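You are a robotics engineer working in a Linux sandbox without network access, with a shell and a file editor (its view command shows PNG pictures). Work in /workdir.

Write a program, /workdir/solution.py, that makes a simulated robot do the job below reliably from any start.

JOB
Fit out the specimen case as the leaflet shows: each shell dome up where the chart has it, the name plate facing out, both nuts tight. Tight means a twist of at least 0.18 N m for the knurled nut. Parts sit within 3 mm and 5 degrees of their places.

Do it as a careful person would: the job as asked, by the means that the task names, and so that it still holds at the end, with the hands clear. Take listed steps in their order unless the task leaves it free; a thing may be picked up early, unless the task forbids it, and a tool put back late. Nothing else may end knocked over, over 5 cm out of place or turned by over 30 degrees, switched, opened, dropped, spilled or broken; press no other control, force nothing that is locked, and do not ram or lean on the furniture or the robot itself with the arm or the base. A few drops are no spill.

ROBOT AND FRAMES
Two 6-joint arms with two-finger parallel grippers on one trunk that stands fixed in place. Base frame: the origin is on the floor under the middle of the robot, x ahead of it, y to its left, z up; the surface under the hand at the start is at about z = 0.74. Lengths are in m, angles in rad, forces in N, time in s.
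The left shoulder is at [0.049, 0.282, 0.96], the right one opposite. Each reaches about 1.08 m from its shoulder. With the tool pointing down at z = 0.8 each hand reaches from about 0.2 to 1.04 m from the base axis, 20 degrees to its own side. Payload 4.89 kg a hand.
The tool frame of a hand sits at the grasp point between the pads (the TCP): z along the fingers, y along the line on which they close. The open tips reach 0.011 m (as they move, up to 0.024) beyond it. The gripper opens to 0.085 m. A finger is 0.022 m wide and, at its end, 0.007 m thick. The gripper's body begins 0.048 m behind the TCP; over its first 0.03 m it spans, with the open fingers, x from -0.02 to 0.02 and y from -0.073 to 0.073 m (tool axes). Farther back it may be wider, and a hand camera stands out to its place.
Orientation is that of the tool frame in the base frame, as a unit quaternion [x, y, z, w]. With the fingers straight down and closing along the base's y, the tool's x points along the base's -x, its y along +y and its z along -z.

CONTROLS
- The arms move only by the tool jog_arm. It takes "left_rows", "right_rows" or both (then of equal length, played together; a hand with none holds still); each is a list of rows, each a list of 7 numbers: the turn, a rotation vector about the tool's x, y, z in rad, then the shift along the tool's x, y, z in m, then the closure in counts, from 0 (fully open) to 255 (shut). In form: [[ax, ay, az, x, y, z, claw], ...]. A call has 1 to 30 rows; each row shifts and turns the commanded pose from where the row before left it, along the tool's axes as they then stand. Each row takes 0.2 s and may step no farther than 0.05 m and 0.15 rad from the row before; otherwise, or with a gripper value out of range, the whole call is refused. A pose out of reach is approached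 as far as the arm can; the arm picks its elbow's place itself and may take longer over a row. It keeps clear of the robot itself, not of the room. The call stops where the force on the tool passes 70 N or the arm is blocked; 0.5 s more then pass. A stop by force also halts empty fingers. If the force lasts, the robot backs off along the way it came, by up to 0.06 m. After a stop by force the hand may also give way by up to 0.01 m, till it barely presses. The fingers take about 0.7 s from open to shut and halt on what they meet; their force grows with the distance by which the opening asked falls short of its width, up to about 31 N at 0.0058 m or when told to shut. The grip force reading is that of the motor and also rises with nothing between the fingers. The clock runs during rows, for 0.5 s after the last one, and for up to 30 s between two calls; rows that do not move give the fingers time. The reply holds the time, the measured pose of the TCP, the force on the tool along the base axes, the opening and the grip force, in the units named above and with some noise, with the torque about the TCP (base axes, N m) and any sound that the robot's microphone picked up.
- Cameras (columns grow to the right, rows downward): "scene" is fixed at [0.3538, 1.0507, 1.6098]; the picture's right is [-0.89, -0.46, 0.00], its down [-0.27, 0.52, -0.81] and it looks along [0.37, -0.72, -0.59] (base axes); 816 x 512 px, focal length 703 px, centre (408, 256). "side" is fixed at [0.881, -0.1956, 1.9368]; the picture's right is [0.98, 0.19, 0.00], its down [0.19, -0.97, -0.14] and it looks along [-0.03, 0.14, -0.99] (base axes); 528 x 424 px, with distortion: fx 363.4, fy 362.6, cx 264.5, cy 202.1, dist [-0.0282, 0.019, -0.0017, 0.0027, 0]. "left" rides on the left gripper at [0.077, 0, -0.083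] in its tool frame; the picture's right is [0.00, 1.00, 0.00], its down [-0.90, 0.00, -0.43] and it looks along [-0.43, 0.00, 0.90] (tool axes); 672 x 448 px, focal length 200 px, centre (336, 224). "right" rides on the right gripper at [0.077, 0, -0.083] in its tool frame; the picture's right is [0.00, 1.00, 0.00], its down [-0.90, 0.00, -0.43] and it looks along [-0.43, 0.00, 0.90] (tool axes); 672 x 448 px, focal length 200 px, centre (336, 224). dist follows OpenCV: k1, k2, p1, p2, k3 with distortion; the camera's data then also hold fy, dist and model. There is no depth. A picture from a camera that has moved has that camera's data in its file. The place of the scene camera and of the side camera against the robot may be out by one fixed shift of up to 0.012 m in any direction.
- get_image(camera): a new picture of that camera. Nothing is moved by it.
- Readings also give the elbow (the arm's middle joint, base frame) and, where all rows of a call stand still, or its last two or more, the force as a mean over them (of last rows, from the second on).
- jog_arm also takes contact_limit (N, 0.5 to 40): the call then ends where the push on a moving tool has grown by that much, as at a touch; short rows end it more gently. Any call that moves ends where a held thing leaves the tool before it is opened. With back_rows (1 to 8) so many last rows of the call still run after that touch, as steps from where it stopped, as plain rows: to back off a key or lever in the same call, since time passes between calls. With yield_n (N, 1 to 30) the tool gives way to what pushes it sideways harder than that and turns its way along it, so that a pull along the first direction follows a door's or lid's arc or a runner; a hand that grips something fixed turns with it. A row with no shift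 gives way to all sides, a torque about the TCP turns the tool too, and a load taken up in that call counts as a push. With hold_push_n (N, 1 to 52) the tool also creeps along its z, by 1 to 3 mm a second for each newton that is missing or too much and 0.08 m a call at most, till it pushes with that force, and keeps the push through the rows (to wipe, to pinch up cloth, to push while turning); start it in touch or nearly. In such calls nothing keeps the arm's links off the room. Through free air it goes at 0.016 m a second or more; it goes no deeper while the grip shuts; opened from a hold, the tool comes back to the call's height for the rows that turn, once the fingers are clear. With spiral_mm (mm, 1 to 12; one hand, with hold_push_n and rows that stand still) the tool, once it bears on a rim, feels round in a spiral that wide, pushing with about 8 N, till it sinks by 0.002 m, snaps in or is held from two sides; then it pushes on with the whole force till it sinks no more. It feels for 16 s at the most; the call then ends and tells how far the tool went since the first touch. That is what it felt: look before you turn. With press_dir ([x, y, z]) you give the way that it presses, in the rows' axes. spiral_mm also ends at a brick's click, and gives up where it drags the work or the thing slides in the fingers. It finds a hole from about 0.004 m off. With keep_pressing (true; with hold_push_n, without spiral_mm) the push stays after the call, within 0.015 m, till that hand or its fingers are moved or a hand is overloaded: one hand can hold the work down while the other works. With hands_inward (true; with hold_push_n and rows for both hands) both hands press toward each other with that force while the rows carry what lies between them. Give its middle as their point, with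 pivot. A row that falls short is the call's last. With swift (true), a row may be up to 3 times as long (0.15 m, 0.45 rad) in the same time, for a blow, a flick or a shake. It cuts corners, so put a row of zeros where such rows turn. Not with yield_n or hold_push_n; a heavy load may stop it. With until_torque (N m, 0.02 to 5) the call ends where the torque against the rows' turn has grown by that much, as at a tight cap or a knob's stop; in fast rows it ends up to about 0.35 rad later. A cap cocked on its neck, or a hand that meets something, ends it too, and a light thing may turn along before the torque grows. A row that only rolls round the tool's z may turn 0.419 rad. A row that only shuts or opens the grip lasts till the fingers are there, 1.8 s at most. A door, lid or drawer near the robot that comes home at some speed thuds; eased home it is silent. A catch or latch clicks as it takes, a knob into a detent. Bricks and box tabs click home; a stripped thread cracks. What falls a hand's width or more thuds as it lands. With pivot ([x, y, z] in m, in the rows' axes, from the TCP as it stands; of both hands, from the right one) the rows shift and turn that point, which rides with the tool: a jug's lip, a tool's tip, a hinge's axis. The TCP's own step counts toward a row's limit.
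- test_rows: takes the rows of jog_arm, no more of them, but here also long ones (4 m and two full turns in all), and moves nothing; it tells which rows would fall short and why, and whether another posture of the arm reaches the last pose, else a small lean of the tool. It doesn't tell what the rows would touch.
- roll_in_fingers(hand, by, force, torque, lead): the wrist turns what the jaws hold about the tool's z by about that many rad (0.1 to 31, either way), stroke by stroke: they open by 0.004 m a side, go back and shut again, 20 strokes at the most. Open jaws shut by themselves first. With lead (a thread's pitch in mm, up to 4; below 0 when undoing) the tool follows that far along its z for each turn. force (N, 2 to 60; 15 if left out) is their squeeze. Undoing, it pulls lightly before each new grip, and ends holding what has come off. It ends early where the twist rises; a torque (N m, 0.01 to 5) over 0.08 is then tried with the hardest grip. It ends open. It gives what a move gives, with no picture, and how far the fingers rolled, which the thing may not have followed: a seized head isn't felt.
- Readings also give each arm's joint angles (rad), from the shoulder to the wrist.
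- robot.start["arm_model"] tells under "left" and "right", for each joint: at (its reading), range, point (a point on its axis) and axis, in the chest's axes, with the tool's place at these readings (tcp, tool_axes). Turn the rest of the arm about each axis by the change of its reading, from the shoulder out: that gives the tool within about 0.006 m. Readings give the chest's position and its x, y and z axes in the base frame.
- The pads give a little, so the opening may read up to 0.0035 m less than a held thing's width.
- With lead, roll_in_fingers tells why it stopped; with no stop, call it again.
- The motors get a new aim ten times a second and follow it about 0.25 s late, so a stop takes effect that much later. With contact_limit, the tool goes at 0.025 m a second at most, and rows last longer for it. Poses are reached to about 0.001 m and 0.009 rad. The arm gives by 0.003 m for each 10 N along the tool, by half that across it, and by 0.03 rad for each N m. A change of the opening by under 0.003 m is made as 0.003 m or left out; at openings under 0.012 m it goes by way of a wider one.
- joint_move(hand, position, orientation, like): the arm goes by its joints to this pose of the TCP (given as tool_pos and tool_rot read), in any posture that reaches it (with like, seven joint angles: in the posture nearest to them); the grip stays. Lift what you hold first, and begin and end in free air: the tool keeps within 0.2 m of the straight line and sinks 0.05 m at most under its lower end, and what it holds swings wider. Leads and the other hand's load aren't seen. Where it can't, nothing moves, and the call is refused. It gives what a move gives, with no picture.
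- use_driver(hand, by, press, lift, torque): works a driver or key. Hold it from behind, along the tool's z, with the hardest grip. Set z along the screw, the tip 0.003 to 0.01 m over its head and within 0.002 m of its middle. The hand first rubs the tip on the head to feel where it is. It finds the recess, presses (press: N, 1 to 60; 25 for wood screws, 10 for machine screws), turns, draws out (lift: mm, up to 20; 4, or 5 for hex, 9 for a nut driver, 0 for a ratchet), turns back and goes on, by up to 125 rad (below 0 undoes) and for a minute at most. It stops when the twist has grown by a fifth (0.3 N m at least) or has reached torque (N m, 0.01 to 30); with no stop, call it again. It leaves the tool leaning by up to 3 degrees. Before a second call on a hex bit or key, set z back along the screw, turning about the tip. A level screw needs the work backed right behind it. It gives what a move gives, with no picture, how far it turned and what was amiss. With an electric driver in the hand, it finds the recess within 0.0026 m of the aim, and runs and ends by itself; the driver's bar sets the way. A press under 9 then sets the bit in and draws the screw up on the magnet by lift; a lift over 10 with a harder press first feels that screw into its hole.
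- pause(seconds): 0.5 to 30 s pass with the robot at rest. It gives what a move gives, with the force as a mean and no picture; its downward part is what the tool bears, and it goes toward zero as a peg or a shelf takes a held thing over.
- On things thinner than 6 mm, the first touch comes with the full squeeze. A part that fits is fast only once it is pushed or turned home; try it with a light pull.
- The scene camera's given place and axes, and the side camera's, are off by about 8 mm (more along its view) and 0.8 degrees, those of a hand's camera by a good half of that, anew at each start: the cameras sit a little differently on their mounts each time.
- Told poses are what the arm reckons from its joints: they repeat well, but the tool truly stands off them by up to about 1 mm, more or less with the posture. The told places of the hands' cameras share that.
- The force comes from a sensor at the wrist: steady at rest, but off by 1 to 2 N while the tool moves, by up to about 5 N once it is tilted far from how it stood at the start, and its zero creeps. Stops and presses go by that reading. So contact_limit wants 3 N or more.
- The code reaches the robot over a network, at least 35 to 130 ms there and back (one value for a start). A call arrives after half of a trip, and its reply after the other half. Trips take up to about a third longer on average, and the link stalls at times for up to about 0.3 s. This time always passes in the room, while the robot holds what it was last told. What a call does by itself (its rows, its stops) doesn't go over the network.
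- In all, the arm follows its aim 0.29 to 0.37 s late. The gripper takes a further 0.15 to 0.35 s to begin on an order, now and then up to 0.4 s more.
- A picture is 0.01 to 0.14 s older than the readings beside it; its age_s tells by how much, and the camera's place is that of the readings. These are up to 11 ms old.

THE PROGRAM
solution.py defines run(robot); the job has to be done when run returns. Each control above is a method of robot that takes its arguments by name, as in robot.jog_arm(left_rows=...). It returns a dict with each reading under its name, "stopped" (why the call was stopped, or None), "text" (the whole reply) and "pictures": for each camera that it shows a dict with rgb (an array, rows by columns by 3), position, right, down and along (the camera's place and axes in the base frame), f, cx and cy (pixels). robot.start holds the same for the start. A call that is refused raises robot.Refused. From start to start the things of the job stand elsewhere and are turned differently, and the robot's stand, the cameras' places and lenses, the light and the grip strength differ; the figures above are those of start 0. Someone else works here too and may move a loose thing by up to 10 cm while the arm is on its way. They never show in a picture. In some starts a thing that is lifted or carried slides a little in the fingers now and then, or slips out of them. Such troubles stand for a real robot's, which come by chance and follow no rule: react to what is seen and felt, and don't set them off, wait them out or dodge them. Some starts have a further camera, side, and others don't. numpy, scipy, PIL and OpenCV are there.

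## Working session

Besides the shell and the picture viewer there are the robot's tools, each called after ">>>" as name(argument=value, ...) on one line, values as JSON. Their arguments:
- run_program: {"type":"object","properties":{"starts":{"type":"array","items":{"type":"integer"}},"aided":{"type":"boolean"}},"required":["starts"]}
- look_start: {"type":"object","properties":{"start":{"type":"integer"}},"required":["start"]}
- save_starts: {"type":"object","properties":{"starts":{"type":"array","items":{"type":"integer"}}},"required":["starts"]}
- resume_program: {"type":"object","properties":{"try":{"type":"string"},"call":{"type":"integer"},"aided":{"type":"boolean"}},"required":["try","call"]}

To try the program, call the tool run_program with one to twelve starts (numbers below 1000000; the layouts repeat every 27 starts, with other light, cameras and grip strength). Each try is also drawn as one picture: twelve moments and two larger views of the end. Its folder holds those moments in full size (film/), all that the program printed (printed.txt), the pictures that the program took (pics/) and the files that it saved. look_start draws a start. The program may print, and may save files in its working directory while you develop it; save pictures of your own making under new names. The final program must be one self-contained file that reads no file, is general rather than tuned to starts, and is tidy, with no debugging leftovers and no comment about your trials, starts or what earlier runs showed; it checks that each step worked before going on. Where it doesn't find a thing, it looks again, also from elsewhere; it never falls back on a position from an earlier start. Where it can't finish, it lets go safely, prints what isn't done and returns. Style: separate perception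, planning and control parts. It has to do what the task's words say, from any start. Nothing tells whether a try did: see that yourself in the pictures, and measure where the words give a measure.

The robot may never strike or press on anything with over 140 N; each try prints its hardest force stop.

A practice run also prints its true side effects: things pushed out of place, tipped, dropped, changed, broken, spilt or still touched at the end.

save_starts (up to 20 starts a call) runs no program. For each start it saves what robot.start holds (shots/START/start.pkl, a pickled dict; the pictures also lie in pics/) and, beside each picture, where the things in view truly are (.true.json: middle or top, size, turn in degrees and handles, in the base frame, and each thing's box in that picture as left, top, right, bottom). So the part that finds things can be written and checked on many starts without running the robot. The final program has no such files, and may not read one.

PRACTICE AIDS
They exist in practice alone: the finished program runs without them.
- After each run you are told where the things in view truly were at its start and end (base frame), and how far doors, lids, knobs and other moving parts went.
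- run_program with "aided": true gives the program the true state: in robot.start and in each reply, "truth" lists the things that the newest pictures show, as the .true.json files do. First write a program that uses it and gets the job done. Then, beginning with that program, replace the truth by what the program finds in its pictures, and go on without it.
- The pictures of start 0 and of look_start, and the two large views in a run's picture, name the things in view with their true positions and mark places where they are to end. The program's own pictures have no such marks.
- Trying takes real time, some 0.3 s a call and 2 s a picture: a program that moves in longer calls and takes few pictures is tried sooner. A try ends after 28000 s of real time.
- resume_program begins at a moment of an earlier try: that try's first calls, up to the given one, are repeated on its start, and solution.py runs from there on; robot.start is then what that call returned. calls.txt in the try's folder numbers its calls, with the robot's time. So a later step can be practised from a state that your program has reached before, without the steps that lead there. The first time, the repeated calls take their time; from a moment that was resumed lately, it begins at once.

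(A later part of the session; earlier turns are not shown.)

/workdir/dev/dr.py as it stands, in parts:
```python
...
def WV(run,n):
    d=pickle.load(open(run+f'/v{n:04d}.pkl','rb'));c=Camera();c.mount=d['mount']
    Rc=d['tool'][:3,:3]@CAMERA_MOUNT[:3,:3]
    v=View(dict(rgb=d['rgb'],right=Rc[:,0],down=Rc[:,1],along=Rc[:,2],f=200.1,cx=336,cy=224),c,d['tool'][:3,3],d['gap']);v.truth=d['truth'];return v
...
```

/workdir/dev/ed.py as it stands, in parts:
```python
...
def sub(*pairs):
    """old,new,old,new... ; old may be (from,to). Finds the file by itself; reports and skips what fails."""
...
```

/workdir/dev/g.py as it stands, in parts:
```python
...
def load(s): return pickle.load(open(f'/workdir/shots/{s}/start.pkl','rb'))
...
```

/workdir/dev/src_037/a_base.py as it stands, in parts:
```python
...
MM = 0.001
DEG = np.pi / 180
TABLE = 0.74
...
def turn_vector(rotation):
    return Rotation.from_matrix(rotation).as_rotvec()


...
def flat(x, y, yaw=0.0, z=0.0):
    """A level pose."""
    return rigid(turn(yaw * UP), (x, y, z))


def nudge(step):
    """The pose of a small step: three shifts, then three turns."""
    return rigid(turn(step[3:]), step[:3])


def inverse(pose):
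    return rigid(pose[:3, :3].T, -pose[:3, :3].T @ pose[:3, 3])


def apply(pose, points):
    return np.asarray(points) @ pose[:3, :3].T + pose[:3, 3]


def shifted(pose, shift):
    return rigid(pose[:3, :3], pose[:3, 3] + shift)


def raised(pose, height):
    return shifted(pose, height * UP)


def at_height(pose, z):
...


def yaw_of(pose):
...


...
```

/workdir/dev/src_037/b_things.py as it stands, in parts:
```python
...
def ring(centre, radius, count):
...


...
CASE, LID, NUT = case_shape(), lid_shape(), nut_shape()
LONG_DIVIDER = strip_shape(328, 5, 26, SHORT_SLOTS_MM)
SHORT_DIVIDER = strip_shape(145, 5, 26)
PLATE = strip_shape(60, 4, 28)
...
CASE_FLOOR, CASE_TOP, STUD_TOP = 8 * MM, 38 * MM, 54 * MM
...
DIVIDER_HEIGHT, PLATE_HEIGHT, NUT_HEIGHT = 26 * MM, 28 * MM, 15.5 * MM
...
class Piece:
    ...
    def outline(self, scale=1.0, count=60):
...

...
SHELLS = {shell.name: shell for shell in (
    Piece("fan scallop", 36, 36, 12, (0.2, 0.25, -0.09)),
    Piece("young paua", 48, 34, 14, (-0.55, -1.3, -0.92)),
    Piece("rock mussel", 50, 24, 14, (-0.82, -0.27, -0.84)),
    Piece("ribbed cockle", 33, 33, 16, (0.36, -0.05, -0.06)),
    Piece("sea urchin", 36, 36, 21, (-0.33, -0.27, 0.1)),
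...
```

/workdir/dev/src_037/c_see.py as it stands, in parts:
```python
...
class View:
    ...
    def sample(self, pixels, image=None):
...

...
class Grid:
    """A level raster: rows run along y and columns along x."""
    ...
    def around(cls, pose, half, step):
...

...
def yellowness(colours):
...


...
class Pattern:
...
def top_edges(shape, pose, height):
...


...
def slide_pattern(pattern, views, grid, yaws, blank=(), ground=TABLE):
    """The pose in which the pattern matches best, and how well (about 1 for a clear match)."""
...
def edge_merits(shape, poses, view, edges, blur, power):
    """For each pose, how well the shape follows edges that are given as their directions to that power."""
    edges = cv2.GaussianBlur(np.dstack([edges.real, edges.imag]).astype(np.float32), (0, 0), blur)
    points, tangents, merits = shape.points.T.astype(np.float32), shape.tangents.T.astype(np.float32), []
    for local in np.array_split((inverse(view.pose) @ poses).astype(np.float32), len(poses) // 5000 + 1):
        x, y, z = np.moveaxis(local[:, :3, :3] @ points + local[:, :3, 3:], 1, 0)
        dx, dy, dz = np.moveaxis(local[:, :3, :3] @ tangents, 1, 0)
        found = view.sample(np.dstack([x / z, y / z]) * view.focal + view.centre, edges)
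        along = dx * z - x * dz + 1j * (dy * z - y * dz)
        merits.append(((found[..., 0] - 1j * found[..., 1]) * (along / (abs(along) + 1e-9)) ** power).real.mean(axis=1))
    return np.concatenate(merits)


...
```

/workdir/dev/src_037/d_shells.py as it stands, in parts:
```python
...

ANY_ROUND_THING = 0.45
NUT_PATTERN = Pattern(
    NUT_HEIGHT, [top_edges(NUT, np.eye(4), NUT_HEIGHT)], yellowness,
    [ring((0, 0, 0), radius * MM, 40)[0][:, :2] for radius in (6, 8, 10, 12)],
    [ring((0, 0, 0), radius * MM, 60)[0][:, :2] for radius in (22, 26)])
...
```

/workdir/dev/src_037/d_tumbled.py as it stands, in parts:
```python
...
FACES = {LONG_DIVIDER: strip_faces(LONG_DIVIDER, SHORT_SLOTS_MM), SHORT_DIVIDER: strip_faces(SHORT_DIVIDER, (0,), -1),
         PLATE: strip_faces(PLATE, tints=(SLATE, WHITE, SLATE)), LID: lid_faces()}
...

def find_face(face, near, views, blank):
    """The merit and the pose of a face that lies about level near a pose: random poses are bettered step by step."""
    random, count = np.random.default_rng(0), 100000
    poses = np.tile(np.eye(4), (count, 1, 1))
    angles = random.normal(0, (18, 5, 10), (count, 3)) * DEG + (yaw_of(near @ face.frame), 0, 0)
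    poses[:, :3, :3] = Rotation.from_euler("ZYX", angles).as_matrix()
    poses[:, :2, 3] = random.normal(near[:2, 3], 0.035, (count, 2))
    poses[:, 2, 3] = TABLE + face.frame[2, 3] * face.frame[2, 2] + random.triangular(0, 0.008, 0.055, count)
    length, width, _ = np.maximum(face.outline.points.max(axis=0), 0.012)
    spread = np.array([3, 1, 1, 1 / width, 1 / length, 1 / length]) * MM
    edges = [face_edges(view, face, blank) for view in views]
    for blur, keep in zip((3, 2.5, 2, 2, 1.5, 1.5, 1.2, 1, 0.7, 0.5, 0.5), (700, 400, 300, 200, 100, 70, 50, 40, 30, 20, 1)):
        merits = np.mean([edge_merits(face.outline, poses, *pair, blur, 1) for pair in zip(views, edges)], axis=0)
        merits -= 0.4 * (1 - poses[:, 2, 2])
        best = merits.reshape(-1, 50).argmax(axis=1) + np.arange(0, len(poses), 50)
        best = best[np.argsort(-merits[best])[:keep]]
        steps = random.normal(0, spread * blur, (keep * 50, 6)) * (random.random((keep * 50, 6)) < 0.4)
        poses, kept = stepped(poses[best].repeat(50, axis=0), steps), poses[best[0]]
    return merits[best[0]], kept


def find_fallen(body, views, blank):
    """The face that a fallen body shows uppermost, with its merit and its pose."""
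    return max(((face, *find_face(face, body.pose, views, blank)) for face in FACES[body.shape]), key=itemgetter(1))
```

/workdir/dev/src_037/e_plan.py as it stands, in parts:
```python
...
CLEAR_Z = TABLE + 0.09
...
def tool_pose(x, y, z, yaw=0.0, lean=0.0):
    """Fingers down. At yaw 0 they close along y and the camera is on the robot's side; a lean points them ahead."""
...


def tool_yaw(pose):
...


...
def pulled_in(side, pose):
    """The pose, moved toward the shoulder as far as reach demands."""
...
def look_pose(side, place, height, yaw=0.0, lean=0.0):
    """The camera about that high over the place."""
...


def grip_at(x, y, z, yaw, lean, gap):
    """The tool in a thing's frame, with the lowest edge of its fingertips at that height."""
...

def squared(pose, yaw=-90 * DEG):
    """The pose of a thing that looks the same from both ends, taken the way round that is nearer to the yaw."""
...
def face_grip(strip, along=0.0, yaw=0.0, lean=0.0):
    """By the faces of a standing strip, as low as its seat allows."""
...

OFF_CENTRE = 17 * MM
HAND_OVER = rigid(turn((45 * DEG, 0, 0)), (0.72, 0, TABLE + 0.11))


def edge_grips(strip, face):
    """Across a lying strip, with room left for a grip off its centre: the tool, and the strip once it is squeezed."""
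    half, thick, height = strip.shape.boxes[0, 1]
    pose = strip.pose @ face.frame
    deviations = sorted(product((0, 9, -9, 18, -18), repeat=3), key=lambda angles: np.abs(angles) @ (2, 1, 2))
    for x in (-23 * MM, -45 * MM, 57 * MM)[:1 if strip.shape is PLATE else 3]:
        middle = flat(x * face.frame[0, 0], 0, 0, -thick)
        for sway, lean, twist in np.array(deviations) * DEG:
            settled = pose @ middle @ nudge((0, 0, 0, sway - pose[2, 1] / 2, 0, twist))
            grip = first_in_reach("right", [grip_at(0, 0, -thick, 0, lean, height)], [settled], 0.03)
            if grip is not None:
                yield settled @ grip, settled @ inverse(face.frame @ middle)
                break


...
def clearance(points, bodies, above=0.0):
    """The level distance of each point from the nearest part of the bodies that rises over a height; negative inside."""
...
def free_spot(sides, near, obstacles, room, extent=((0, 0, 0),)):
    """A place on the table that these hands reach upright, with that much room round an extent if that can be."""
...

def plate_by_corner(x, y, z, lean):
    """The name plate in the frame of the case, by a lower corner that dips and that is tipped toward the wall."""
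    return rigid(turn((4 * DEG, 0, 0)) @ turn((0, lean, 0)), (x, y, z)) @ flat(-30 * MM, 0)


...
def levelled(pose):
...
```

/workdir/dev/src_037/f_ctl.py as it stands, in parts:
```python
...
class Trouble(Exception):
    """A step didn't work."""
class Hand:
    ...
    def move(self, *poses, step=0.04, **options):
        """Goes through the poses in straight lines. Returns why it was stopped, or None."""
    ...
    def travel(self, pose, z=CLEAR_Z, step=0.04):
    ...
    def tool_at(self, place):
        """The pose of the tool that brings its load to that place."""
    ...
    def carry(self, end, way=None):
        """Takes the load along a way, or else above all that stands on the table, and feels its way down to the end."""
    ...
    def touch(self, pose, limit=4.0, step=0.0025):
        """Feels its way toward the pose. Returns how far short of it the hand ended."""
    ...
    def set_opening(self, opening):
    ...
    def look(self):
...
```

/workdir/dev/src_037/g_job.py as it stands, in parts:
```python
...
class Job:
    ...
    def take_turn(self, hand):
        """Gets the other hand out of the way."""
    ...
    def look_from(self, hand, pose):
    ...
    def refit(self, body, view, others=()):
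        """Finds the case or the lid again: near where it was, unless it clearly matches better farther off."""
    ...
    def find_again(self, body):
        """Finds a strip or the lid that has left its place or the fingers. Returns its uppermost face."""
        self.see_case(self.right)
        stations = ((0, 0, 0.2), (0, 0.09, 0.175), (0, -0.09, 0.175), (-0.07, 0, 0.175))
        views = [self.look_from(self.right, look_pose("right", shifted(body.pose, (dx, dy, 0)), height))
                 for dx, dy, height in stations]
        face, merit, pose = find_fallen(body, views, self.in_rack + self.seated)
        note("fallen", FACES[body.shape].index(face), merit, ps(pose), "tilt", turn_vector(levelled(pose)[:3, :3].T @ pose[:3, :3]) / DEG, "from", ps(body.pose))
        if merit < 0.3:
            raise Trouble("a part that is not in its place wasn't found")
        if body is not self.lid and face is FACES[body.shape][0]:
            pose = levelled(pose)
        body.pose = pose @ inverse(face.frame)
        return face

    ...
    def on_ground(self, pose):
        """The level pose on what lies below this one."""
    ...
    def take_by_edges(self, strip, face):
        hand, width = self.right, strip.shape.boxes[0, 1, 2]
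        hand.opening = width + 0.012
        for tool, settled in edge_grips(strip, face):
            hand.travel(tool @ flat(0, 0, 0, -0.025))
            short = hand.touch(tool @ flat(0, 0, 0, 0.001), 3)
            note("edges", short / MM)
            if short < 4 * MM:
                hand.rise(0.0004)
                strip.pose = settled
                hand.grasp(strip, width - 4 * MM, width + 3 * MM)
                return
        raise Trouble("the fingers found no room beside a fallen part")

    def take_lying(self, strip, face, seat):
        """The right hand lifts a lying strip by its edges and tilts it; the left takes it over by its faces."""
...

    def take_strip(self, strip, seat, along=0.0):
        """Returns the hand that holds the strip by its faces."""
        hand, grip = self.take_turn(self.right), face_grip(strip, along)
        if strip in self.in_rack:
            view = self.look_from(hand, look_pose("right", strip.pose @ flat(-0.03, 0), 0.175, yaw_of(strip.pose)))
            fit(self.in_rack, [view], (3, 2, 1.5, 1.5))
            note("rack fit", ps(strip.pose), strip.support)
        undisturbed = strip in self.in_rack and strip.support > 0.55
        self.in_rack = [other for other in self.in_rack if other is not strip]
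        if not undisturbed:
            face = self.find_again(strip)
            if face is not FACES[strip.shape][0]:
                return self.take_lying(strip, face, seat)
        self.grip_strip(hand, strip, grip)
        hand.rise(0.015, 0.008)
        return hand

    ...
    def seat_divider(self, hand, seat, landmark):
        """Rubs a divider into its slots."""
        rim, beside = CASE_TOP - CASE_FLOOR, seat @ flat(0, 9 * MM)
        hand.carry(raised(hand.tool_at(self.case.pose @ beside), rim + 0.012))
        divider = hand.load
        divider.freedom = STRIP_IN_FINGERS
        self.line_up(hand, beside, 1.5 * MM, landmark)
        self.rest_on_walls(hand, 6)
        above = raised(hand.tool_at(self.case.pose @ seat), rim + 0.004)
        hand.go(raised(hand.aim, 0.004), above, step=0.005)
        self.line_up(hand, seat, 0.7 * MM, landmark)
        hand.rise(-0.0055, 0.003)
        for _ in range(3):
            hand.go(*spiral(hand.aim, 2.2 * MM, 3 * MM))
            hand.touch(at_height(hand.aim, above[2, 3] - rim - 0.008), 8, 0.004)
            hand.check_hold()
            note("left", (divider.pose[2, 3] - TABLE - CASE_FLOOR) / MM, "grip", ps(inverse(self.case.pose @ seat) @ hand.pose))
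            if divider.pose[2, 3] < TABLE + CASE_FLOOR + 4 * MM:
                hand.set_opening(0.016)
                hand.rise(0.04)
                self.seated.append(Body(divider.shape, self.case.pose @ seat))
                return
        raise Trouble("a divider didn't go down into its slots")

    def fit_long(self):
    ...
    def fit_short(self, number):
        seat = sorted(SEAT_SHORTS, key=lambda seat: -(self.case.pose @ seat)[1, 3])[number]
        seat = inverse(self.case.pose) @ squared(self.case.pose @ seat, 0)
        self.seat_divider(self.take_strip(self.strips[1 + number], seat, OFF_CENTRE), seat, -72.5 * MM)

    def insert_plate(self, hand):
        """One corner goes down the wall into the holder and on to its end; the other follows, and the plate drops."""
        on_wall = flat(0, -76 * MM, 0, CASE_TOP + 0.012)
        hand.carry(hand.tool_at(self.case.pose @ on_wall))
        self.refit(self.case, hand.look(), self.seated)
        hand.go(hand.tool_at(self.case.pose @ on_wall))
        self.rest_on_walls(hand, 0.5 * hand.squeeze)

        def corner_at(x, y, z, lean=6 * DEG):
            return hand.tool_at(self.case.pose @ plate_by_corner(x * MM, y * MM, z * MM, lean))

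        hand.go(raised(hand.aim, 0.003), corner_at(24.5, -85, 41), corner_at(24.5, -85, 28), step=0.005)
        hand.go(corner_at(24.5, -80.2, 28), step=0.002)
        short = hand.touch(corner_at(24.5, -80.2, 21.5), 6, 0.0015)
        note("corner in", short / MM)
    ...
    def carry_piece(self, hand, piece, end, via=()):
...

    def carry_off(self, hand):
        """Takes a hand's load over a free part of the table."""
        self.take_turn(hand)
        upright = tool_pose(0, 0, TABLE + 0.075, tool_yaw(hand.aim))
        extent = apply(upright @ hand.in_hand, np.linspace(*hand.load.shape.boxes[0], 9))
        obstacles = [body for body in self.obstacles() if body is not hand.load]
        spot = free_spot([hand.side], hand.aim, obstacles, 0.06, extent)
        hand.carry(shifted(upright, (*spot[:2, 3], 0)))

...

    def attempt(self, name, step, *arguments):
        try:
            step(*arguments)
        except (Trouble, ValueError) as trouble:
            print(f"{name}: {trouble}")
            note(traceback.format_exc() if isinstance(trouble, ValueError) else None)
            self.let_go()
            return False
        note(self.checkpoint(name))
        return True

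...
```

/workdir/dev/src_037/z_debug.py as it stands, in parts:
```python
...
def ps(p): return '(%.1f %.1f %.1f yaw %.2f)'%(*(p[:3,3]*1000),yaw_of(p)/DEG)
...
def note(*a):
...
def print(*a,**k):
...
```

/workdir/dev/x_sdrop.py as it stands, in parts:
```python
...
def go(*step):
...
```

```bash
cd /workdir/dev; cat off.py dr.py ed.py build.py lg.sh; cat src/z_debug.py; ls ../runs | tail -30; grep -n "nut" ../runs/036_start212/log.txt | cut -c1-170 | head -12
```

```text
# offline helpers
import glob,pickle,json,sys,time,os
for _f in sorted(glob.glob('/workdir/dev/src/[a-y]_*.py')): exec(compile(open(_f).read(),_f,'exec'))
def V(f,cam):
    p=pickle.load(open(f,'rb'));return View(p,cam,p['tp'],p['gap'])
def truth(s):
    out={}
    for f in glob.glob(f'/workdir/shots/{s}/pics/*.true.json'):
        d=json.load(open(f));d=d if isinstance(d,list) else d.get('things',d)
        for t in d: out[(t['name'],tuple(t['centre']))]=t
    return list(out.values())
def draw(view,bodies,sc=2):
    im=cv2.resize(view.rgb[:,:,::-1].astype(np.uint8),None,fx=sc,fy=sc,interpolation=cv2.INTER_CUBIC)
    for b in bodies:
        P=apply(b.pose,b.shape.points);uv=view.project(P);ok=view.sees(uv)&~hidden_behind(P,view.pose[:3,3],bodies)
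        for u in uv[ok]: cv2.circle(im,tuple(np.round((u+.5)*sc-.5).astype(int)),1,(255,0,0),-1)
    return np.ascontiguousarray(im[::-1,::-1])
def sheet(ims,cols,name='a'):
    ims=list(ims)
    while len(ims)%cols: ims.append(ims[0]*0)
    cv2.imwrite(f'/workdir/v/{name}.png',np.vstack([np.hstack(ims[i:i+cols]) for i in range(0,len(ims),cols)]))
def ps(p): return '(%.1f %.1f %.1f yaw %.2f)'%(*(p[:3,3]*1000),yaw_of(p)/DEG)
def ms(c):
    d=inverse(CAMERA_MOUNT)@c.mount;return np.round(np.r_[d[:3,3],turn_vector(d[:3,:3])]*1000,1)
def W(run,n):
    f=glob.glob(f'/workdir/runs/{run}*/v{n:04d}.pkl')[0];d=pickle.load(open(f,'rb'));c=Camera();c.mount=d['mount']
    Rc=d['tool'][:3,:3]@CAMERA_MOUNT[:3,:3]
    return View(dict(rgb=d['rgb'],right=Rc[:,0],down=Rc[:,1],along=Rc[:,2],f=200.1,cx=336,cy=224),c,d['tool'][:3,3],d['gap'])
def state(run,st): return pickle.load(open(glob.glob(f'/workdir/runs/{run}*/state_{st}.pkl')[0],'rb'))[1]
from off import *
import re
def drops(pat='029'):
    out=[]
    for run in sorted(glob.glob(f'/workdir/runs/{pat}*'),key=lambda r:int(r.split('start')[1])):
        sh={}
        for l in open(run+'/log.txt'):
            m=re.match(r'\s+# SHOT (\w+) (\d+)',l)
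            if m: sh.setdefault(m[1],[]).append(int(m[2]))
        for tag,ns in sh.items(): out.append((run,tag,ns,pickle.load(open(run+f'/drop_{tag}.pkl','rb'))))
    return out
def WV(run,n):
    d=pickle.load(open(run+f'/v{n:04d}.pkl','rb'));c=Camera();c.mount=d['mount']
    Rc=d['tool'][:3,:3]@CAMERA_MOUNT[:3,:3]
    v=View(dict(rgb=d['rgb'],right=Rc[:,0],down=Rc[:,1],along=Rc[:,2],f=200.1,cx=336,cy=224),c,d['tool'][:3,3],d['gap']);v.truth=d['truth'];return v
if __name__=='__main__':
    ims=[]
    for i,(run,tag,ns,d) in enumerate(drops()):
        v=WV(run,ns[0]);name={'0':'long divider','5':'name plate'}.get(tag,'short divider')
        T=min((t for t in v.truth if t['name']==name),key=lambda t:np.hypot(*(np.array(t['centre'][:2])-d[0][:2,3]))+.02*abs(wrap(t['yaw']*DEG-yaw_of(d[0]),np.pi)),default=None)
        if T: print(i,run.split('_')[-1],tag,'from',ps(d[0]),'moved',np.round((np.array(T['centre'])-np.r_[d[0][:2,3],TABLE])*1e3),'dyaw %.0f'%(wrap(T['yaw']*DEG-yaw_of(d[0]))/DEG),'tilt',T['tilt'],T['foot_top_z'])
        u=v.project(np.r_[d[0][:2,3],.76]).astype(int)
        im=cv2.getRectSubPix(v.rgb[:,:,::-1].astype(np.uint8),(220,170),(float(u[0]),float(u[1])))[::-1,::-1]
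        im=cv2.resize(np.ascontiguousarray(im),None,fx=1.5,fy=1.5,interpolation=cv2.INTER_CUBIC);cv2.putText(im,f'{i}',(3,18),0,.7,(0,0,255),2);ims.append(im)
    sheet(ims,6)
import glob
def sub(*pairs):
    """old,new,old,new... ; old may be (from,to). Finds the file by itself; reports and skips what fails."""
    for a,b in zip(pairs[::2],pairs[1::2]):
        key=a[0] if isinstance(a,tuple) else a
        hits=[(p,s) for p in glob.glob('/workdir/dev/src/*.py') for s in [open(p).read()] for _ in range(s.count(key))]
        if len(hits)!=1: print('SKIPPED',len(hits),repr(key[:90]));continue
        p,s=hits[0]
        if isinstance(a,tuple):
            i=s.index(a[0]);j=s.find(a[1],i) if a[1] else len(s)
            if j<0: print('SKIPPED no end',a);continue
            s=s[:i]+b+s[j:]
        else: s=s.replace(a,b)
        open(p,'w').write(s)
# python3 build.py stage1,stage2 [state.pkl]   |  python3 build.py final
import sys,glob,pickle,base64
src=''.join(open(f).read() for f in sorted(glob.glob('/workdir/dev/src/[a-y]_*.py')))
if sys.argv[1]=='final': src=''.join(l for l in src.splitlines(True) if not l.lstrip().startswith('note(')).rstrip()+'\n'
else:
    st,n=None,0
    if len(sys.argv)>2:
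        n,d=pickle.load(open(sys.argv[2],'rb'));n=int(sys.argv[3]) if len(sys.argv)>3 else n;st=base64.b64encode(pickle.dumps(d)).decode();print('resume at call',n)
    stages=[open(s[1:]).read() if s[0]=='@' else s for s in sys.argv[1].split(',')]
    src+=f"STAGES={stages!r}\nSTATE={st!r}\nCALL0={n}\n"+open('/workdir/dev/src/z_debug.py').read()
open('/workdir/solution.py','w').write(src);compile(src,'s','exec')
#!/bin/bash
# lg.sh run from to [width]
f=$(ls -d /workdir/runs/$1*|head -1)/log.txt
awk -v a=$2 -v b=$3 '{ if ($1 ~ /^[0-9]+$/) n=$1; if (n>=a && n<=b) print }' $f | sed -e 's/jog_arm //' -e "s/{'contact_limit': \([0-9.]*\)}/cl\1/" -e 's/ {}//' -e 's/ t [0-9.]* / /' -e 's/ M \[[^]]*\]//' -e 's/stopped in row \([0-9]*\) ([a-z]* hand): the force on the tool changed.*/TOUCH \1/' -e 's/stopped in row \([0-9]*\) ([a-z]* hand): the/STOP \1/' -e 's/ None.*//' -e 's/, /,/g' | cut -c1-${4:-150}
import pickle,os,traceback
def ps(p): return '(%.1f %.1f %.1f yaw %.2f)'%(*(p[:3,3]*1000),yaw_of(p)/DEG)
def ms(c):
    d=inverse(CAMERA_MOUNT)@c.mount;return np.round(np.r_[d[:3,3],turn_vector(d[:3,:3])]*1000,1)
class Spy:
    def __init__(s,r): s.r=r;s.start=r.start;s.Refused=r.Refused;s.n=CALL0;s.truth=None;s.log=open('log.txt','w')
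    def __getattr__(s,name):
        def f(**kw):
            o=getattr(s.r,name)(**kw);s.n+=1
            if o.get('pictures'): s.truth=o.get('truth')
            side='left' if 'left_rows' in kw or kw.get('hand')=='left' else 'right'
            if name not in('get_image','test_rows'):
                print(s.n,name,side,len(kw.get(side+'_rows',[])),{k:v for k,v in kw.items() if 'rows' not in k},'t',o['time'],o[side+'_tool_pos'],o[side+'_tool_rot'],'F',o[side+'_ft_force'],'M',o[side+'_moment'],'gap',o[side+'_finger_gap'],o[side+'_finger_force'],o['stopped'],'|',' '.join(l for l in o['text'].split('\n') if not l.startswith(('left_','right_','chest','time'))),file=s.log,flush=True)
            else: print(s.n,name,kw.get('camera'),file=s.log,flush=True)
            return o
        return f
_print=print
def fmt(x):
    if isinstance(x,(float,np.floating)): return '%.2f'%x
    if isinstance(x,np.ndarray): return str(np.round(x,2))
    return str(x)
def note(*a):
    if a and a[0] is not None: _print('   #',*map(fmt,a),file=SPY[0].log,flush=True)
def print(*a,**k):
    if 'file' not in k and SPY: _print('   #!',*a,file=SPY[0].log,flush=True);a=(SPY[0].n,)+a
    _print(*a,**k)
SPY=[]
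_look=Hand.look
def _look2(self):
    v=_look(self);v.n=SPY[0].n
    pickle.dump(dict(rgb=v.rgb.astype(np.uint8),tool=v.tool,mount=v.camera.mount,gap=self.gap,side=self.side,truth=SPY[0].truth),open('v%04d.pkl'%v.n,'wb'));return v
Hand.look=_look2
def dump(job):
    bodies=[]
    def d(o):
        if isinstance(o,Body):
            if not any(o is b for b in bodies): bodies.append(o)
            return ('Body',([k for k,v in globals().items() if v is o.shape]+[o.shape.boxes])[0],o.pose,o.freedom,[o is b for b in bodies].index(True))
        if isinstance(o,Hand): return ('Hand',o.aim,o.opening,o.camera.mount)
        if isinstance(o,list): return ('list',[d(x) for x in o])
        if isinstance(o,dict): return ('dict',{getattr(k,'name',k):d(x) for k,x in o.items()})
        if isinstance(o,Piece): return ('piece',o.name)
        if isinstance(o,set): return ('raw',set())
        return ('raw',o)
    return {k:d(v) for k,v in vars(job).items()}
BODIES={}
def undump(d,old=None):
    P={**SHELLS,**{n.name:n for n in NUTS}}
    if d[0]=='Body': return BODIES.setdefault(d[4],Body(globals()[d[1]] if isinstance(d[1],str) else Shape(np.zeros((0,3)),np.zeros((0,3)),d[1]),d[2],d[3]))
    if d[0]=='Hand': old.aim,old.opening,old.camera.mount=d[1:];return old
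    if d[0]=='list': return [undump(x) for x in d[1]]
    if d[0]=='dict': return {P.get(k,k):undump(x) for k,x in d[1].items()}
    if d[0]=='piece': return P[d[1]]
    return d[1]
def _cp(job,name):
    pickle.dump((SPY[0].n,dump(job)),open('state_%s.pkl'%name.replace(' ','_'),'wb'));note('DONE',name)
Job.checkpoint=_cp
def _true(job,piece,pose):
    for t in SPY[0].truth or []:
        if t['name']==piece.name:
            P=flat(*t['centre'][:2],t['yaw']*DEG,t['foot_top_z'][0]);return 'TRUE '+ps(inverse(job.case.pose)@P)+' tilt %s'%t['tilt']
    return ''
Job.true=_true
def final(job,name='final'):
    import json
    o=SPY[0].get_image(camera='scene');json.dump(o.get('truth'),open(name+'.json','w'))
def run(robot):
    SPY.clear();BODIES.clear();SPY.append(Spy(robot));job=Job(SPY[0])
    if STATE:
        import base64
        for k,d in pickle.loads(base64.b64decode(STATE)).items(): setattr(job,k,undump(d,getattr(job,k,None)))
    try:
        for st in STAGES:
            if '\n' in st: exec(st,dict(globals(),job=job,self=job,R=job.right,L=job.left));continue
            first,last=st.replace('_',' ').split(':');on=not first;stop=False
            for stage,steps in job.stages().items():
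                if 'shells' in stage and job.case is None: continue
                todo=[]
                for s in steps():
                    on=on or s[0]==first
                    if on and not stop: todo.append(s)
                    stop=stop or s[0]==last
                undone=job.finish(todo)
                if undone:
                    print('FAILED',undone)
                    if stage[:4] in('find','brin','cali') or stage=='the lid': break
                if stage=='checking the shells' and todo: job.park(job.left);final(job,'open')
                if stop: break
        for h in (job.left,job.right): job.park(h)
        final(job)
    except Exception: print(traceback.format_exc()[-700:])
035_start206
035_start207
035_start208
035_start209
035_start210
035_start211
036_start212
036_start213
036_start214
036_start215
036_start216
036_start217
036_start218
036_start219
036_start220
036_start221
036_start222
036_start223
037_start224
037_start225
037_start226
037_start227
037_start228
037_start229
037_start230
037_start231
037_start232
037_start233
037_start234
037_start241
633:   # found False first nut (914.5 -578.5 740.0 yaw 0.00) second nut (829.0 -584.5 740.0 yaw 0.00)
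636:   # sight first nut 0.02 (915.3 -578.2 740.0 yaw 0.00) 1.27 in case (506.5 221.9 0.0 yaw 92.47) 
649:   # nut (0.1 -0.4 5.4 yaw 92.48)
659:   # DONE first nut
662:   # sight second nut 0.02 (829.1 -583.2 740.0 yaw 0.00) 1.29 in case (514.5 135.8 0.0 yaw 92.48) 
675:   # nut (0.2 -0.4 5.5 yaw 92.40)
685:   # DONE second nut
```

```bash
cd /workdir/dev; nproc; cat > nt.py <<'E'
from dr import *
from multiprocessing import Pool
import re
cases=[]
for run in sorted(glob.glob('/workdir/runs/03[56]_*')):
    n=0;last=None
    for l in open(run+'/log.txt'):
        m=re.match(r'(\d+) get_image (\w+)',l)
        if m and m[2]!='scene': last=int(m[1])
        m=re.match(r'\s+# sight (.*?) 0.02 \((\S+) (\S+) (\S+) yaw \S+\) (\S+)',l)
        if m and float(m[5])>.6: cases.append((run,last,m[1],flat(float(m[2])*MM,float(m[3])*MM,0,float(m[4])*MM)))
import random;random.seed(1)
nuts=[c for c in cases if 'nut' in c[2]];sh=[c for c in cases if 'nut' not in c[2]];random.shuffle(sh)
sh=[c for c in sh if c[2] in('cushion star','wedge clam','spotted cowrie')][:70]+[c for c in sh if c[2] not in('cushion star','wedge clam','spotted cowrie')][:70]
for s,n in ((224,362),(232,392)):
    run=f'/workdir/runs/037_start{s}';print([l[:140] for l in open(run+'/log.txt') if 'nut' in l and ('sight' in l or 'rumm' in l)][:8])
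def brass(c):
    y=yellowness(c);return y-0.5*cv2.blur(y,(5,5)).max()
def brass4(c):
    y=yellowness(c);return y-0.4*cv2.blur(y,(5,5)).max()
T={'old':yellowness,'rel5':brass,'rel4':brass4,'sh.4':lambda c:yellowness(c)-.4,'lin':lambda c:yellowness(c)*.3}
def f(c):
    run,n,name,pose=c;v=WV(run,n);o=[]
    for t in T.values():
        NUT_PATTERN.tint=t;p,s=slide_pattern(NUT_PATTERN,[v],Grid.around(pose,36*MM,.5*MM),[0],(),pose[2,3]);o.append(s)
    return o
if __name__=='__main__':
    print(list(T))
    with Pool(8) as P:
        a=np.array(P.map(f,nuts));print('nuts',len(a),np.round(np.quantile(a,[0,.1,.5,1],axis=0),2))
        a=np.array(P.map(f,sh))
        for name in SHELLS:
            k=[c[2]==name for c in sh];print(name,sum(k),np.round(a[k].max(axis=0),2))
E
time python3 nt.py
```

```text
2Traceback (most recent call last):
  File "/workdir/dev/nt.py", line 1, in <module>
    from dr import *
  File "/workdir/dev/dr.py", line 1, in <module>
    from off import *
  File "/workdir/dev/off.py", line 3, in <module>
    for _f in sorted(glob.glob('/workdir/dev/src/[a-y]_*.py')): exec(compile(open(_f).read(),_f,'exec'))
                                                                ~~~~^^^^^^^^^^^^^^^^^^^^^^^^^^^^^^^^^^^^
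  File "/workdir/dev/src/a_base.py", line 13, in <module>
    from scipy import ndimage
  File "<frozen importlib._bootstrap>", line 1420, in _handle_fromlist
    return _importlib.import_module(f'scipy.{name}')
           ~~~~~~~~~~~~~~~~~~~~~~~~^^^^^^^^^^^^^^^^^
    return _bootstrap._gcd_import(name[level:], package, level)
           ~~~~~~~~~~~~~~~~~~~~~~^^^^^^^^^^^^^^^^^^^^^^^^^^^^^^
    from ._support_alternative_backends import *
    from scipy._lib._array_api import (
        is_cupy, is_jax, scipy_namespace_for, SCIPY_ARRAY_API
    )
    from scipy._lib.array_api_compat import (
    ...<11 lines>...
    )
    from numpy import *  # noqa: F403  # pyright: ignore[reportWildcardImportFromLibrary]
    ^^^^^^^^^^^^^^^^^^^
  File "<frozen importlib._bootstrap>", line 1418, in _handle_fromlist
  File "<frozen importlib._bootstrap>", line 1420, in _handle_fromlist
    import numpy.f2py as f2py
    from . import diagnose, f2py2e
    from . import (
    ...<8 lines>...
    )
    from .crackfortran import markoutercomma
    from pathlib import Path
    from ._local import *
    import ntpath
  File "<frozen importlib._bootstrap>", line 1360, in _find_and_load
  File "<frozen importlib._bootstrap>", line 1331, in _find_and_load_unlocked
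  File "<frozen importlib._bootstrap>", line 935, in _load_unlocked
  File "<frozen importlib._bootstrap>", line 1176, in exec_module
  File "<frozen ntpath>", line 172, in <module>
  File "/workdir/dev/nt.py", line 5, in <module>
    for run in sorted(glob.glob('/workdir/runs/03[56]_*')):
                      ^^^^
NameError: name 'glob' is not defined. Did you forget to import 'glob'?

real	0m0.241s
user	0m0.246s
sys	0m0.069s
```

```bash
cd /workdir/dev; mv nt.py nutt.py; rm -rf __pycache__; sed -i 's/Pool(8)/Pool(2)/' nutt.py; time python3 nutt.py
```

```text
['   # sight first nut 0.02 (642.6 -423.9 740.0 yaw 0.00) 0.77 in case (311.9 -108.7 0.0 yaw 85.34) \n', '   # sight first nut 0.02 (755.0 72.0 782.0 yaw 0.00) 0.62 in case (-173.2 43.7 42.0 yaw 85.34) \n', '   # sight first nut 0.02 (754.6 72.1 782.0 yaw 0.00) 0.63 in case (-173.4 43.3 42.0 yaw 85.34) \n', '   # sight second nut 0.02 (717.3 -605.4 740.0 yaw 0.00) 0.83 in case (501.0 -47.5 0.0 yaw 85.58) \n', '   # sight second nut 0.02 (867.4 -363.7 758.1 yaw 0.00) 0.22 in case (271.6 120.7 18.1 yaw 85.58) \n', '   # sight second nut 0.11 (867.4 -363.7 758.1 yaw 0.00) 0.22 in case (271.6 120.7 18.1 yaw 85.58) \n', '   # rummage second nut (833.3 125.8 782.0 yaw 0.00) 0.08\n', '   # rummage second nut (827.4 -320.5 782.0 yaw 0.00) -0.02\n']
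['   # sight first nut 0.02 (665.3 -418.7 740.0 yaw 0.00) 0.83 in case (319.7 -52.6 0.0 yaw 91.03) \n', '   # sight first nut 0.02 (827.5 67.8 782.0 yaw 0.00) 0.23 in case (-169.6 100.9 42.0 yaw 91.03) \n', '   # sight first nut 0.11 (827.5 67.8 782.0 yaw 0.00) 0.23 in case (-169.6 100.9 42.0 yaw 91.03) \n', '   # sight first nut 0.02 (853.6 77.1 740.0 yaw 0.00) 0.80 in case (-179.4 126.8 0.0 yaw 91.03) \n', '   # sight second nut 0.02 (842.1 -625.7 740.0 yaw 0.00) 0.82 in case (521.5 128.2 0.0 yaw 91.22) \n', '   # sight second nut 0.02 (859.2 -351.8 748.0 yaw 0.00) 0.26 in case (247.3 139.4 8.0 yaw 91.22) \n', '   # sight second nut 0.11 (859.2 -351.8 748.0 yaw 0.00) 0.26 in case (247.3 139.4 8.0 yaw 91.22) \n', '   # rummage second nut (728.5 77.5 782.0 yaw 0.00) 0.16\n']
['old', 'rel5', 'rel4', 'sh.4', 'lin']
nuts 61 [[1.11 0.86 1.09 1.12 1.11]
 [1.19 1.1  1.17 1.21 1.18]
 [1.27 1.2  1.23 1.25 1.23]
 [1.36 1.29 1.32 1.33 1.33]]
fan scallop 14 [0.61 0.37 0.38 0.56 0.53]
young paua 17 [0.58 0.54 0.54 0.54 0.51]
rock mussel 9 [0.65 0.43 0.43 0.47 0.48]
ribbed cockle 10 [0.77 0.61 0.63 0.61 0.65]
sea urchin 9 [0.46 0.45 0.45 0.44 0.4 ]
spotted cowrie 12 [0.67 0.61 0.65 0.68 0.65]
turban snail 7 [0.83 0.78 0.81 0.77 0.77]
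violet snail 4 [0.57 0.67 0.67 0.67 0.61]
cushion star 22 [0.56 0.44 0.48 0.54 0.5 ]
wedge clam 36 [1.35 1.26 1.29 1.35 1.3 ]
real	0m6.347s
user	0m11.440s
sys	0m0.199s
```

```bash
cd /workdir/dev; cat >> nutt.py <<'E'
    T['sh.5']=lambda c:yellowness(c)-.5;T['sh.6']=lambda c:yellowness(c)-.6
    for c in (('/workdir/runs/037_start224',362,'',flat(.8674,-.3637,0,.748)),('/workdir/runs/037_start232',392,'',flat(.8592,-.3518,0,.748))): print(np.round(f(c),2))
    with Pool(2) as P:
        a=np.array(P.map(f,nuts));print('nuts',len(a),np.round(np.quantile(a,[0,.1,.5,1],axis=0),2))
E
python3 nutt.py | tail -7
```

```text
wedge clam 36 [1.35 1.26 1.29 1.35 1.3 ]
[0.66 0.94 1.11 1.11 0.94 1.13 1.13]
[0.71 1.15 1.17 1.09 0.96 1.18 1.17]
nuts 61 [[1.11 0.86 1.09 1.12 1.11 1.09 0.98]
 [1.19 1.1  1.17 1.21 1.18 1.2  1.16]
 [1.27 1.2  1.23 1.25 1.23 1.24 1.21]
 [1.36 1.29 1.32 1.33 1.33 1.32 1.3 ]]
```

```bash
cd /workdir/dev; cat > e_a.py <<'E'
from ed import sub
sub(
'''ANY_ROUND_THING = 0.45
NUT_PATTERN = Pattern(
    NUT_HEIGHT, [top_edges(NUT, np.eye(4), NUT_HEIGHT)], yellowness,''',
'''def brassiness(colours):
    """Positive where the colour is a deeper yellow than that of the rack."""
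    return yellowness(colours) - 0.45


ANY_ROUND_THING = 0.45
NUT_PATTERN = Pattern(
    NUT_HEIGHT, [top_edges(NUT, np.eye(4), NUT_HEIGHT)], brassiness,''',
'''        found = view.sample(np.dstack([x / z, y / z]) * view.focal + view.centre, edges)''',
'''        found = view.sample(np.dstack([x, y]) / np.maximum(z, 1e-3)[..., None] * view.focal + view.centre, edges)''',
('def find_face(face, near','    spread = np.array([3, 1, 1'),
'''def find_face(face, near, doubt, views, blank):
    """The merit and the pose of a face that lies about level near a pose: random poses are bettered step by step."""
    random, count = np.random.default_rng(0), 100000
    length, width, _ = np.maximum(face.outline.points.max(axis=0), 0.012)
    poses = np.tile(np.eye(4), (count, 1, 1))
    angles = random.normal(0, (9 * doubt, 0.012 / length, 10 * DEG), (count, 3)) + (yaw_of(near @ face.frame), 0, 0)
    poses[:, :3, :3] = Rotation.from_euler("ZYX", angles).as_matrix()
    poses[:, :2, 3] = random.normal(near[:2, 3], doubt, (count, 2))
    poses[:, 2, 3] = TABLE + face.frame[2, 3] * face.frame[2, 2] + random.triangular(0, 0.008, 0.055, count)
''',
('def find_fallen(',None),
'''def find_fallen(body, doubt, views, blank):
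    """The face that a fallen body shows uppermost, with its merit and its pose."""
    matches = [(face, *find_face(face, body.pose, doubt, views, blank)) for face in FACES[body.shape]]
    return max(matches, key=itemgetter(1))


''',
('        stations = ((0, 0, 0.2), (0, 0.09, 0.175)','        if body is not self.lid and face'),
'''        for doubt, height in ((0.035, 0.175), (0.07, 0.22)):
            views = [self.look_from(self.right, look_pose("right", shifted(body.pose, (dx, dy, 0)), height + dz))
                     for dx, dy, dz in ((0, 0, 0.025), (0, 0.09, 0), (0, -0.09, 0), (-0.07, 0, 0))]
            face, merit, pose = find_fallen(body, doubt, views, self.in_rack + self.seated)
            note("fallen", FACES[body.shape].index(face), merit, ps(pose), "tilt", turn_vector(levelled(pose)[:3, :3].T @ pose[:3, :3]) / DEG, "from", ps(body.pose))
            if merit > (0.25 if body is self.lid else 0.42):
                break
        else:
            raise Trouble("a part that is not in its place wasn't found")
''',
# grip place by clearance
'''OFF_CENTRE = 17 * MM
''','''OFF_CENTRE = 17 * MM
GRIP_PLACES = {LONG_DIVIDER: np.array([0, 12, -12, 55, -55, 75, -75]) * MM, PLATE: np.zeros(1),
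               SHORT_DIVIDER: np.array([1, -1, 2, -2, 3, -3]) * OFF_CENTRE}
''',
'''def edge_grips(''','''def roomiest_grip(strip, obstacles):
    """The first of the grips on a standing strip that leaves the open fingers room, or else the least cramped."""
    def room(along):
        fingers = apply(strip.pose, [(along + x, y, 0) for x in (-0.011, 0.011) for y in (-0.022, 0.022)])
        return min(clearance(fingers, obstacles, strip.pose[2, 3] + 9 * MM).min(), 2 * MM)

    return face_grip(strip, max(GRIP_PLACES[strip.shape], key=room))


def roomiest_shift(strip, obstacles):
    """The short level shift that takes a strip farthest from what stands round it."""
    points = apply(strip.pose, strip.shape.points)
    return max(ring((0, 0, 0), 0.025, 12)[0], key=lambda shift: clearance(points + shift, obstacles).clip(max=0.03).mean())


def edge_grips(''',
'''        raise Trouble("the fingers found no room beside a fallen part")
''','''        self.draw_aside(strip, face)
        raise Trouble("the fingers found no room beside a fallen part")

    def draw_aside(self, strip, face):
        """Drags a lying strip with the fingertips."""
        hand, shift = self.right, roomiest_shift(strip, self.obstacles())
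        tool = squared(levelled(strip.pose @ face.frame), 0) @ grip_at(0, 0, 0, 0, 0, 0.006)
        hand.opening = 0.006
        hand.travel(raised(tool, 0.02))
        hand.touch(raised(tool, -0.008), 4)
        hand.touch(shifted(hand.aim, shift), 12, 0.005)
        strip.pose = shifted(strip.pose, shift)
''',
('    def take_strip(self','        if strip in self.in_rack:'),
'''    def take_strip(self, strip, seat):
        """Returns the hand that holds the strip by its faces."""
        hand, grip = self.take_turn(self.right), face_grip(strip, GRIP_PLACES[strip.shape][0])
''',
'''                return self.take_lying(strip, face, seat)
''','''                return self.take_lying(strip, face, seat)
            grip = roomiest_grip(strip, self.obstacles())
''',
'self.take_strip(self.strips[1 + number], seat, OFF_CENTRE)','self.take_strip(self.strips[1 + number], seat)',
# upside-down divider
'''            note("left", (divider.pose[2, 3] - TABLE - CASE_FLOOR) / MM, "grip", ps(inverse(self.case.pose @ seat) @ hand.pose))
            if divider.pose[2, 3] < TABLE + CASE_FLOOR + 4 * MM:
''','''            proud = divider.pose[2, 3] - TABLE - CASE_FLOOR
            note("left", proud / MM, "grip", ps(inverse(self.case.pose @ seat) @ hand.pose))
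            if proud < 4 * MM:
''',
'''        raise Trouble("a divider didn't go down into its slots")
''','''        if abs(proud - DIVIDER_HEIGHT / 2) < 4 * MM and divider.shape is SHORT_DIVIDER:
            self.carry_off(hand, 25 * DEG)
            self.set_down(hand)
            raise Trouble("a divider had its notch up, and was laid on its side")
        raise Trouble("a divider didn't go down into its slots")
''',
('    def carry_off(self, hand):','    def attempt('),
'''    def carry_off(self, hand, sway=0.0):
        """Takes a hand's load over a free part of the table."""
        self.take_turn(hand)
        tool = tool_pose(0, 0, TABLE + 0.075, tool_yaw(hand.aim)) @ nudge((0, 0, 0, sway, 0, 0))
        extent = apply(tool @ hand.in_hand, np.linspace(*hand.load.shape.boxes[0], 9))
        obstacles = [body for body in self.obstacles() if body is not hand.load]
        spot = free_spot([hand.side], hand.aim, obstacles, 0.06, extent)
        hand.carry(shifted(tool, (*spot[:2, 3], 0)))

    def set_down(self, hand):
        hand.touch(raised(hand.aim, -0.08), 3)
        hand.set_opening(hand.gap + 0.006)

    def let_go(self):
        """Sets down what a hand still holds, and draws both hands back."""
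        for hand in sorted((self.left, self.right), key=lambda hand: hand.pinching):
            if hand.opening == 0:
                hand.set_opening(0)
            if hand.load not in (None, self.case, self.lid):
                with suppress(Trouble):
                    self.carry_off(hand)
            if hand.pinching:
                self.set_down(hand)
            elif hand.opening == 0:
                self.fallen |= {piece for piece, body in self.pieces.items() if body is hand.last_load
                                and (body.pose - self.on_ground(body.pose))[2, 3] > 0.012}
            back = hand.aim @ flat(0, 0, 0, -0.03 * (hand.aim[2, 3] < 0.9))
            hand.move(*(pulled_in(hand.side, at_height(back, max(z, back[2, 3]))) for z in (0, CLEAR_Z)))

''',
# plate path
'''        on_wall = flat(0, -76 * MM, 0, CASE_TOP + 0.012)
        hand.carry(hand.tool_at(self.case.pose @ on_wall))
        self.refit(self.case, hand.look(), self.seated)
        hand.go(hand.tool_at(self.case.pose @ on_wall))
''','''        over_wall = hand.tool_at(self.case.pose @ OVER_FRONT_WALL)
        x = (inverse(self.case.pose) @ hand.load.pose)[0, 3]
        if hand is self.right and abs(x) > 0.2:
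            self.carry_piece(hand, None, over_wall, [shifted(over_wall, np.sign(x) * 0.22 * self.case.pose[:3, 0])])
        else:
            hand.carry(over_wall)
        self.refit(self.case, hand.look(), self.seated)
        hand.go(hand.tool_at(self.case.pose @ OVER_FRONT_WALL))
''',
'''def plate_by_corner(''','''OVER_FRONT_WALL = flat(0, -76 * MM, 0, CASE_TOP + 0.009)


def plate_by_corner(''',
)
E
python3 e_a.py; cat x_sdrop.py; cat ff.py
```

```text
SEED=1
rng=np.random.default_rng(int(self.case.pose[0,3]*1e6)+SEED)
def drop(tag,body,goal,way=None,claw=200):
    z=CARRY_Z+goal[2,3]-(goal@R.in_hand)[2,3]
    way=way_through([R.aim]+(way or over_the_top('right',R.aim,goal,z)[:-1]),.02)
    k=int(3+(len(way)-4)*rng.random()**.7)
    if k>27: R.go(*way[1:k-20],step=.02);way=[R.aim]+way[k-20:];k=21
    steps=[inverse(a)@b for a,b in zip(way,way[1:])][:k+1]
    rows=[[*map(float,turn_vector(s[:3,:3])),*map(float,s[:3,3]),255 if i<len(steps)-2 else claw] for i,s in enumerate(steps)]
    R._call(R.robot.jog_arm,right_rows=rows);R.aim=R.pose;R.load=None;R.opening=R.gap
    note('DROP',tag,k,ps(body.pose),'in case',ps(inverse(self.case.pose)@body.pose));self.let_go()
def go(*step):
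    if self.finish([step]): print('FAILED',step[0]);return False
    return True
def pre(f):
    try: f()
    except Trouble as t: print('pre',t);self.let_go()
def all_():
    for i in range(5):
        if i==0: seat=squared(self.case.pose@SEAT_LONG,90*DEG)
        else: seat=squared(self.case.pose@sorted(SEAT_SHORTS,key=lambda s:-(self.case.pose@s)[1,3])[i-1],0)
        def f():
            self.take_strip(self.strips[i],inverse(self.case.pose)@seat,OFF_CENTRE*(i>0));drop(str(i),self.strips[i],raised(R.tool_at(seat),.042))
        if rng.random()<.55: pre(f)
        if not (go('long',self.fit_long) if i==0 else go('short %d'%i,self.fit_short,i-1)): return
    def f():
        self.take_strip(self.strips[5],SEAT_PLATE);drop('5',self.strips[5],R.tool_at(self.case.pose@flat(0,-.076,0,.05)))
    pre(f)
    if not go('plate',self.fit_plate): return
    def f():
        seat=squared(self.case.pose@SEAT_LID);self.grip_knob(seat);drop('lid',self.lid,raised(R.tool_at(seat),.022),claw=150)
    if rng.random()<.5: pre(f)
    if not go('lid',self.fit_lid): return
    go('studs',self.bring_studs_near)
    for nut in NUTS:
        def f():
            seat=self.nut_seat(nut);hand,_=self.fetch(nut,self.case.pose@seat);self.take_piece(hand,nut)
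            over=raised(tool_for(self.case.pose@at_height(seat,STUD_TOP+.006),hand.in_hand,0),.01)
            drop('nut',self.pieces[nut],over,low_way('right',[hand.aim,*lane_to(over,hand.aim,self.case.pose),over],hand.in_hand,self.obstacles(nut)),150)
            self.fallen.add(nut)
        pre(f)
        def g():
            h=self.start_nut(nut);h.set_opening(.036);h.rise(.03)
        go(nut.name,g)
all_()
from ff2 import *
TP=pickle.load(open('true029.pkl','rb'))
def one(i):
    vs,shape,blank,pose,T=case_of(i)
    t=time.time();F=[find_face(f,pose,vs,blank)[::-1] for f in FACES[shape]];t=time.time()-t
    k=int(np.argmax([f[1] for f in F]));face=FACES[shape][k];P=F[k][0]
    kt=0 if T['tilt']<45 else 1 if TP[i][2,1]<0 else 2
    ft=TP[i]@FACES[shape][kt].frame;o=inverse(ft)@P
    s='%d %s t%.0f face %d/%d %s err %s turn %s'%(i,D[i][1],t,k,kt,np.round([f[1] for f in F],2),np.round(o[:3,3]*1e3).astype(int),np.round(turn_vector(o[:3,:3])/DEG).astype(int))
    im=draw(vs[0],[Body(face.outline,P)],2)[::-1,::-1];u=(vs[0].project(P[:3,3])+.5)*2
    im=np.ascontiguousarray(cv2.getRectSubPix(np.ascontiguousarray(im),(330,250),(float(u[0]),float(u[1])))[::-1,::-1]);cv2.putText(im,f'{i}',(3,18),0,.7,(0,0,255),2)
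    return s,im
if __name__=='__main__':
    ids=[int(a) for a in sys.argv[1:]] or range(len(D))
    with mp.Pool(2) as p: R=p.map(one,ids)
    print('\n'.join(r[0] for r in R));sheet([r[1] for r in R],6)
```

```bash
cd /workdir/dev; cat > e_a.py <<'E'
from ed import sub
sub(('GRIP_PLACES = {','HAND_OVER = '),
'''GRIP_PLACES = {LONG_DIVIDER: np.array([0, 12, -12, -40, -65]) * MM, PLATE: np.zeros(1),
               SHORT_DIVIDER: np.array([1, -1, 2, -2, -3]) * OFF_CENTRE}
''')
E
python3 e_a.py; sed -i 's/find_face(f,pose,vs,blank)/find_face(f,pose,.035,vs,blank)/' ff.py; time python3 ff.py 2>&1 | cut -c1-110; sed -i 's/self.take_strip(self.strips\[i\],inverse(self.case.pose)@seat,OFF_CENTRE\*(i>0))/self.take_strip(self.strips[i],inverse(self.case.pose)@seat)/' x_sdrop.py
```

```text
0 1 t8 face 1/1 [0.44 0.69 0.57] err [ 0 -1  0] turn [-1  0 -1]
1 5 t6 face 0/0 [0.54 0.23 0.29] err [0 0 0] turn [ 1 -1  0]
2 3 t8 face 2/2 [0.36 0.54 0.72] err [ 0  1 -1] turn [-6  0  0]
3 5 t6 face 2/2 [0.68 0.33 0.72] err [ 0  0 -2] turn [  -3    9 -180]
4 2 t8 face 0/0 [0.68 0.42 0.36] err [ 0  0 -1] turn [-2  0  0]
5 3 t8 face 0/0 [0.85 0.44 0.39] err [ -1 -42   2] turn [-4 -1  0]
6 4 t8 face 0/0 [0.87 0.37 0.39] err [0 0 0] turn [4 0 0]
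7 5 t5 face 0/0 [0.49 0.2  0.34] err [0 1 0] turn [13 -2 -1]
8 0 t15 face 0/0 [0.7  0.46 0.29] err [1 0 0] turn [-3  0  0]
9 5 t6 face 2/2 [0.42 0.25 0.64] err [-1  2 -2] turn [-4  2  0]
10 1 t8 face 2/2 [0.41 0.5  0.62] err [0 0 0] turn [3 0 0]
11 3 t8 face 2/2 [0.45 0.54 0.76] err [44 24 22] turn [-11 -17  -9]
12 4 t8 face 1/1 [0.53 0.87 0.78] err [0 0 0] turn [-3  0  0]
13 5 t6 face 0/0 [0.58 0.2  0.28] err [0 0 0] turn [-1  2  1]
14 1 t8 face 2/2 [0.4  0.65 0.82] err [ 1  0 -2] turn [0 2 0]
15 5 t6 face 1/1 [0.49 0.96 0.38] err [ 0  0 -2] turn [ 1 -1  0]
16 4 t8 face 1/1 [0.33 0.8  0.6 ] err [ 0  0 -1] turn [-4 -1  0]
17 5 t5 face 0/0 [0.5  0.24 0.39] err [-94 -53 -39] turn [ 3 -1  1]
18 3 t8 face 1/1 [0.66 0.76 0.53] err [ 0  0 -1] turn [ 1 -1  1]
19 5 t5 face 2/2 [0.6  0.3  0.73] err [ 0  1 -1] turn [-8  0  0]
20 2 t8 face 0/0 [0.72 0.36 0.32] err [ 0  0 -1] turn [0 1 0]
21 5 t6 face 0/0 [0.79 0.16 0.35] err [ 0  0 -1] turn [-19   0   1]
22 2 t8 face 2/2 [0.49 0.61 0.76] err [1 0 0] turn [0 0 0]
23 3 t8 face 0/0 [0.75 0.44 0.34] err [0 0 0] turn [-1 -1  0]
24 4 t8 face 2/1 [0.84 0.87 0.88] err [  29 -115    3] turn [ -1   2 155]
25 5 t5 face 0/0 [0.57 0.31 0.29] err [0 0 0] turn [-4  1  0]
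26 4 t8 face 1/1 [0.27 0.9  0.68] err [ 0  0 -1] turn [-1 -1  0]
27 5 t5 face 0/1 [0.54 0.3  0.36] err [  5  59 -66] turn [ 55 -82 -77]
28 0 t15 face 0/0 [0.45 0.33 0.22] err [1 0 0] turn [-4  0  0]
29 1 t8 face 1/1 [0.32 0.88 0.66] err [0 0 0] turn [-4  0  0]
30 4 t7 face 0/0 [0.83 0.46 0.44] err [ 1  1 -2] turn [2 0 0]
31 5 t5 face 0/0 [0.65 0.31 0.26] err [0 0 0] turn [-14   4   0]
real	2m9.328s
user	3m53.428s
sys	0m3.145s
```

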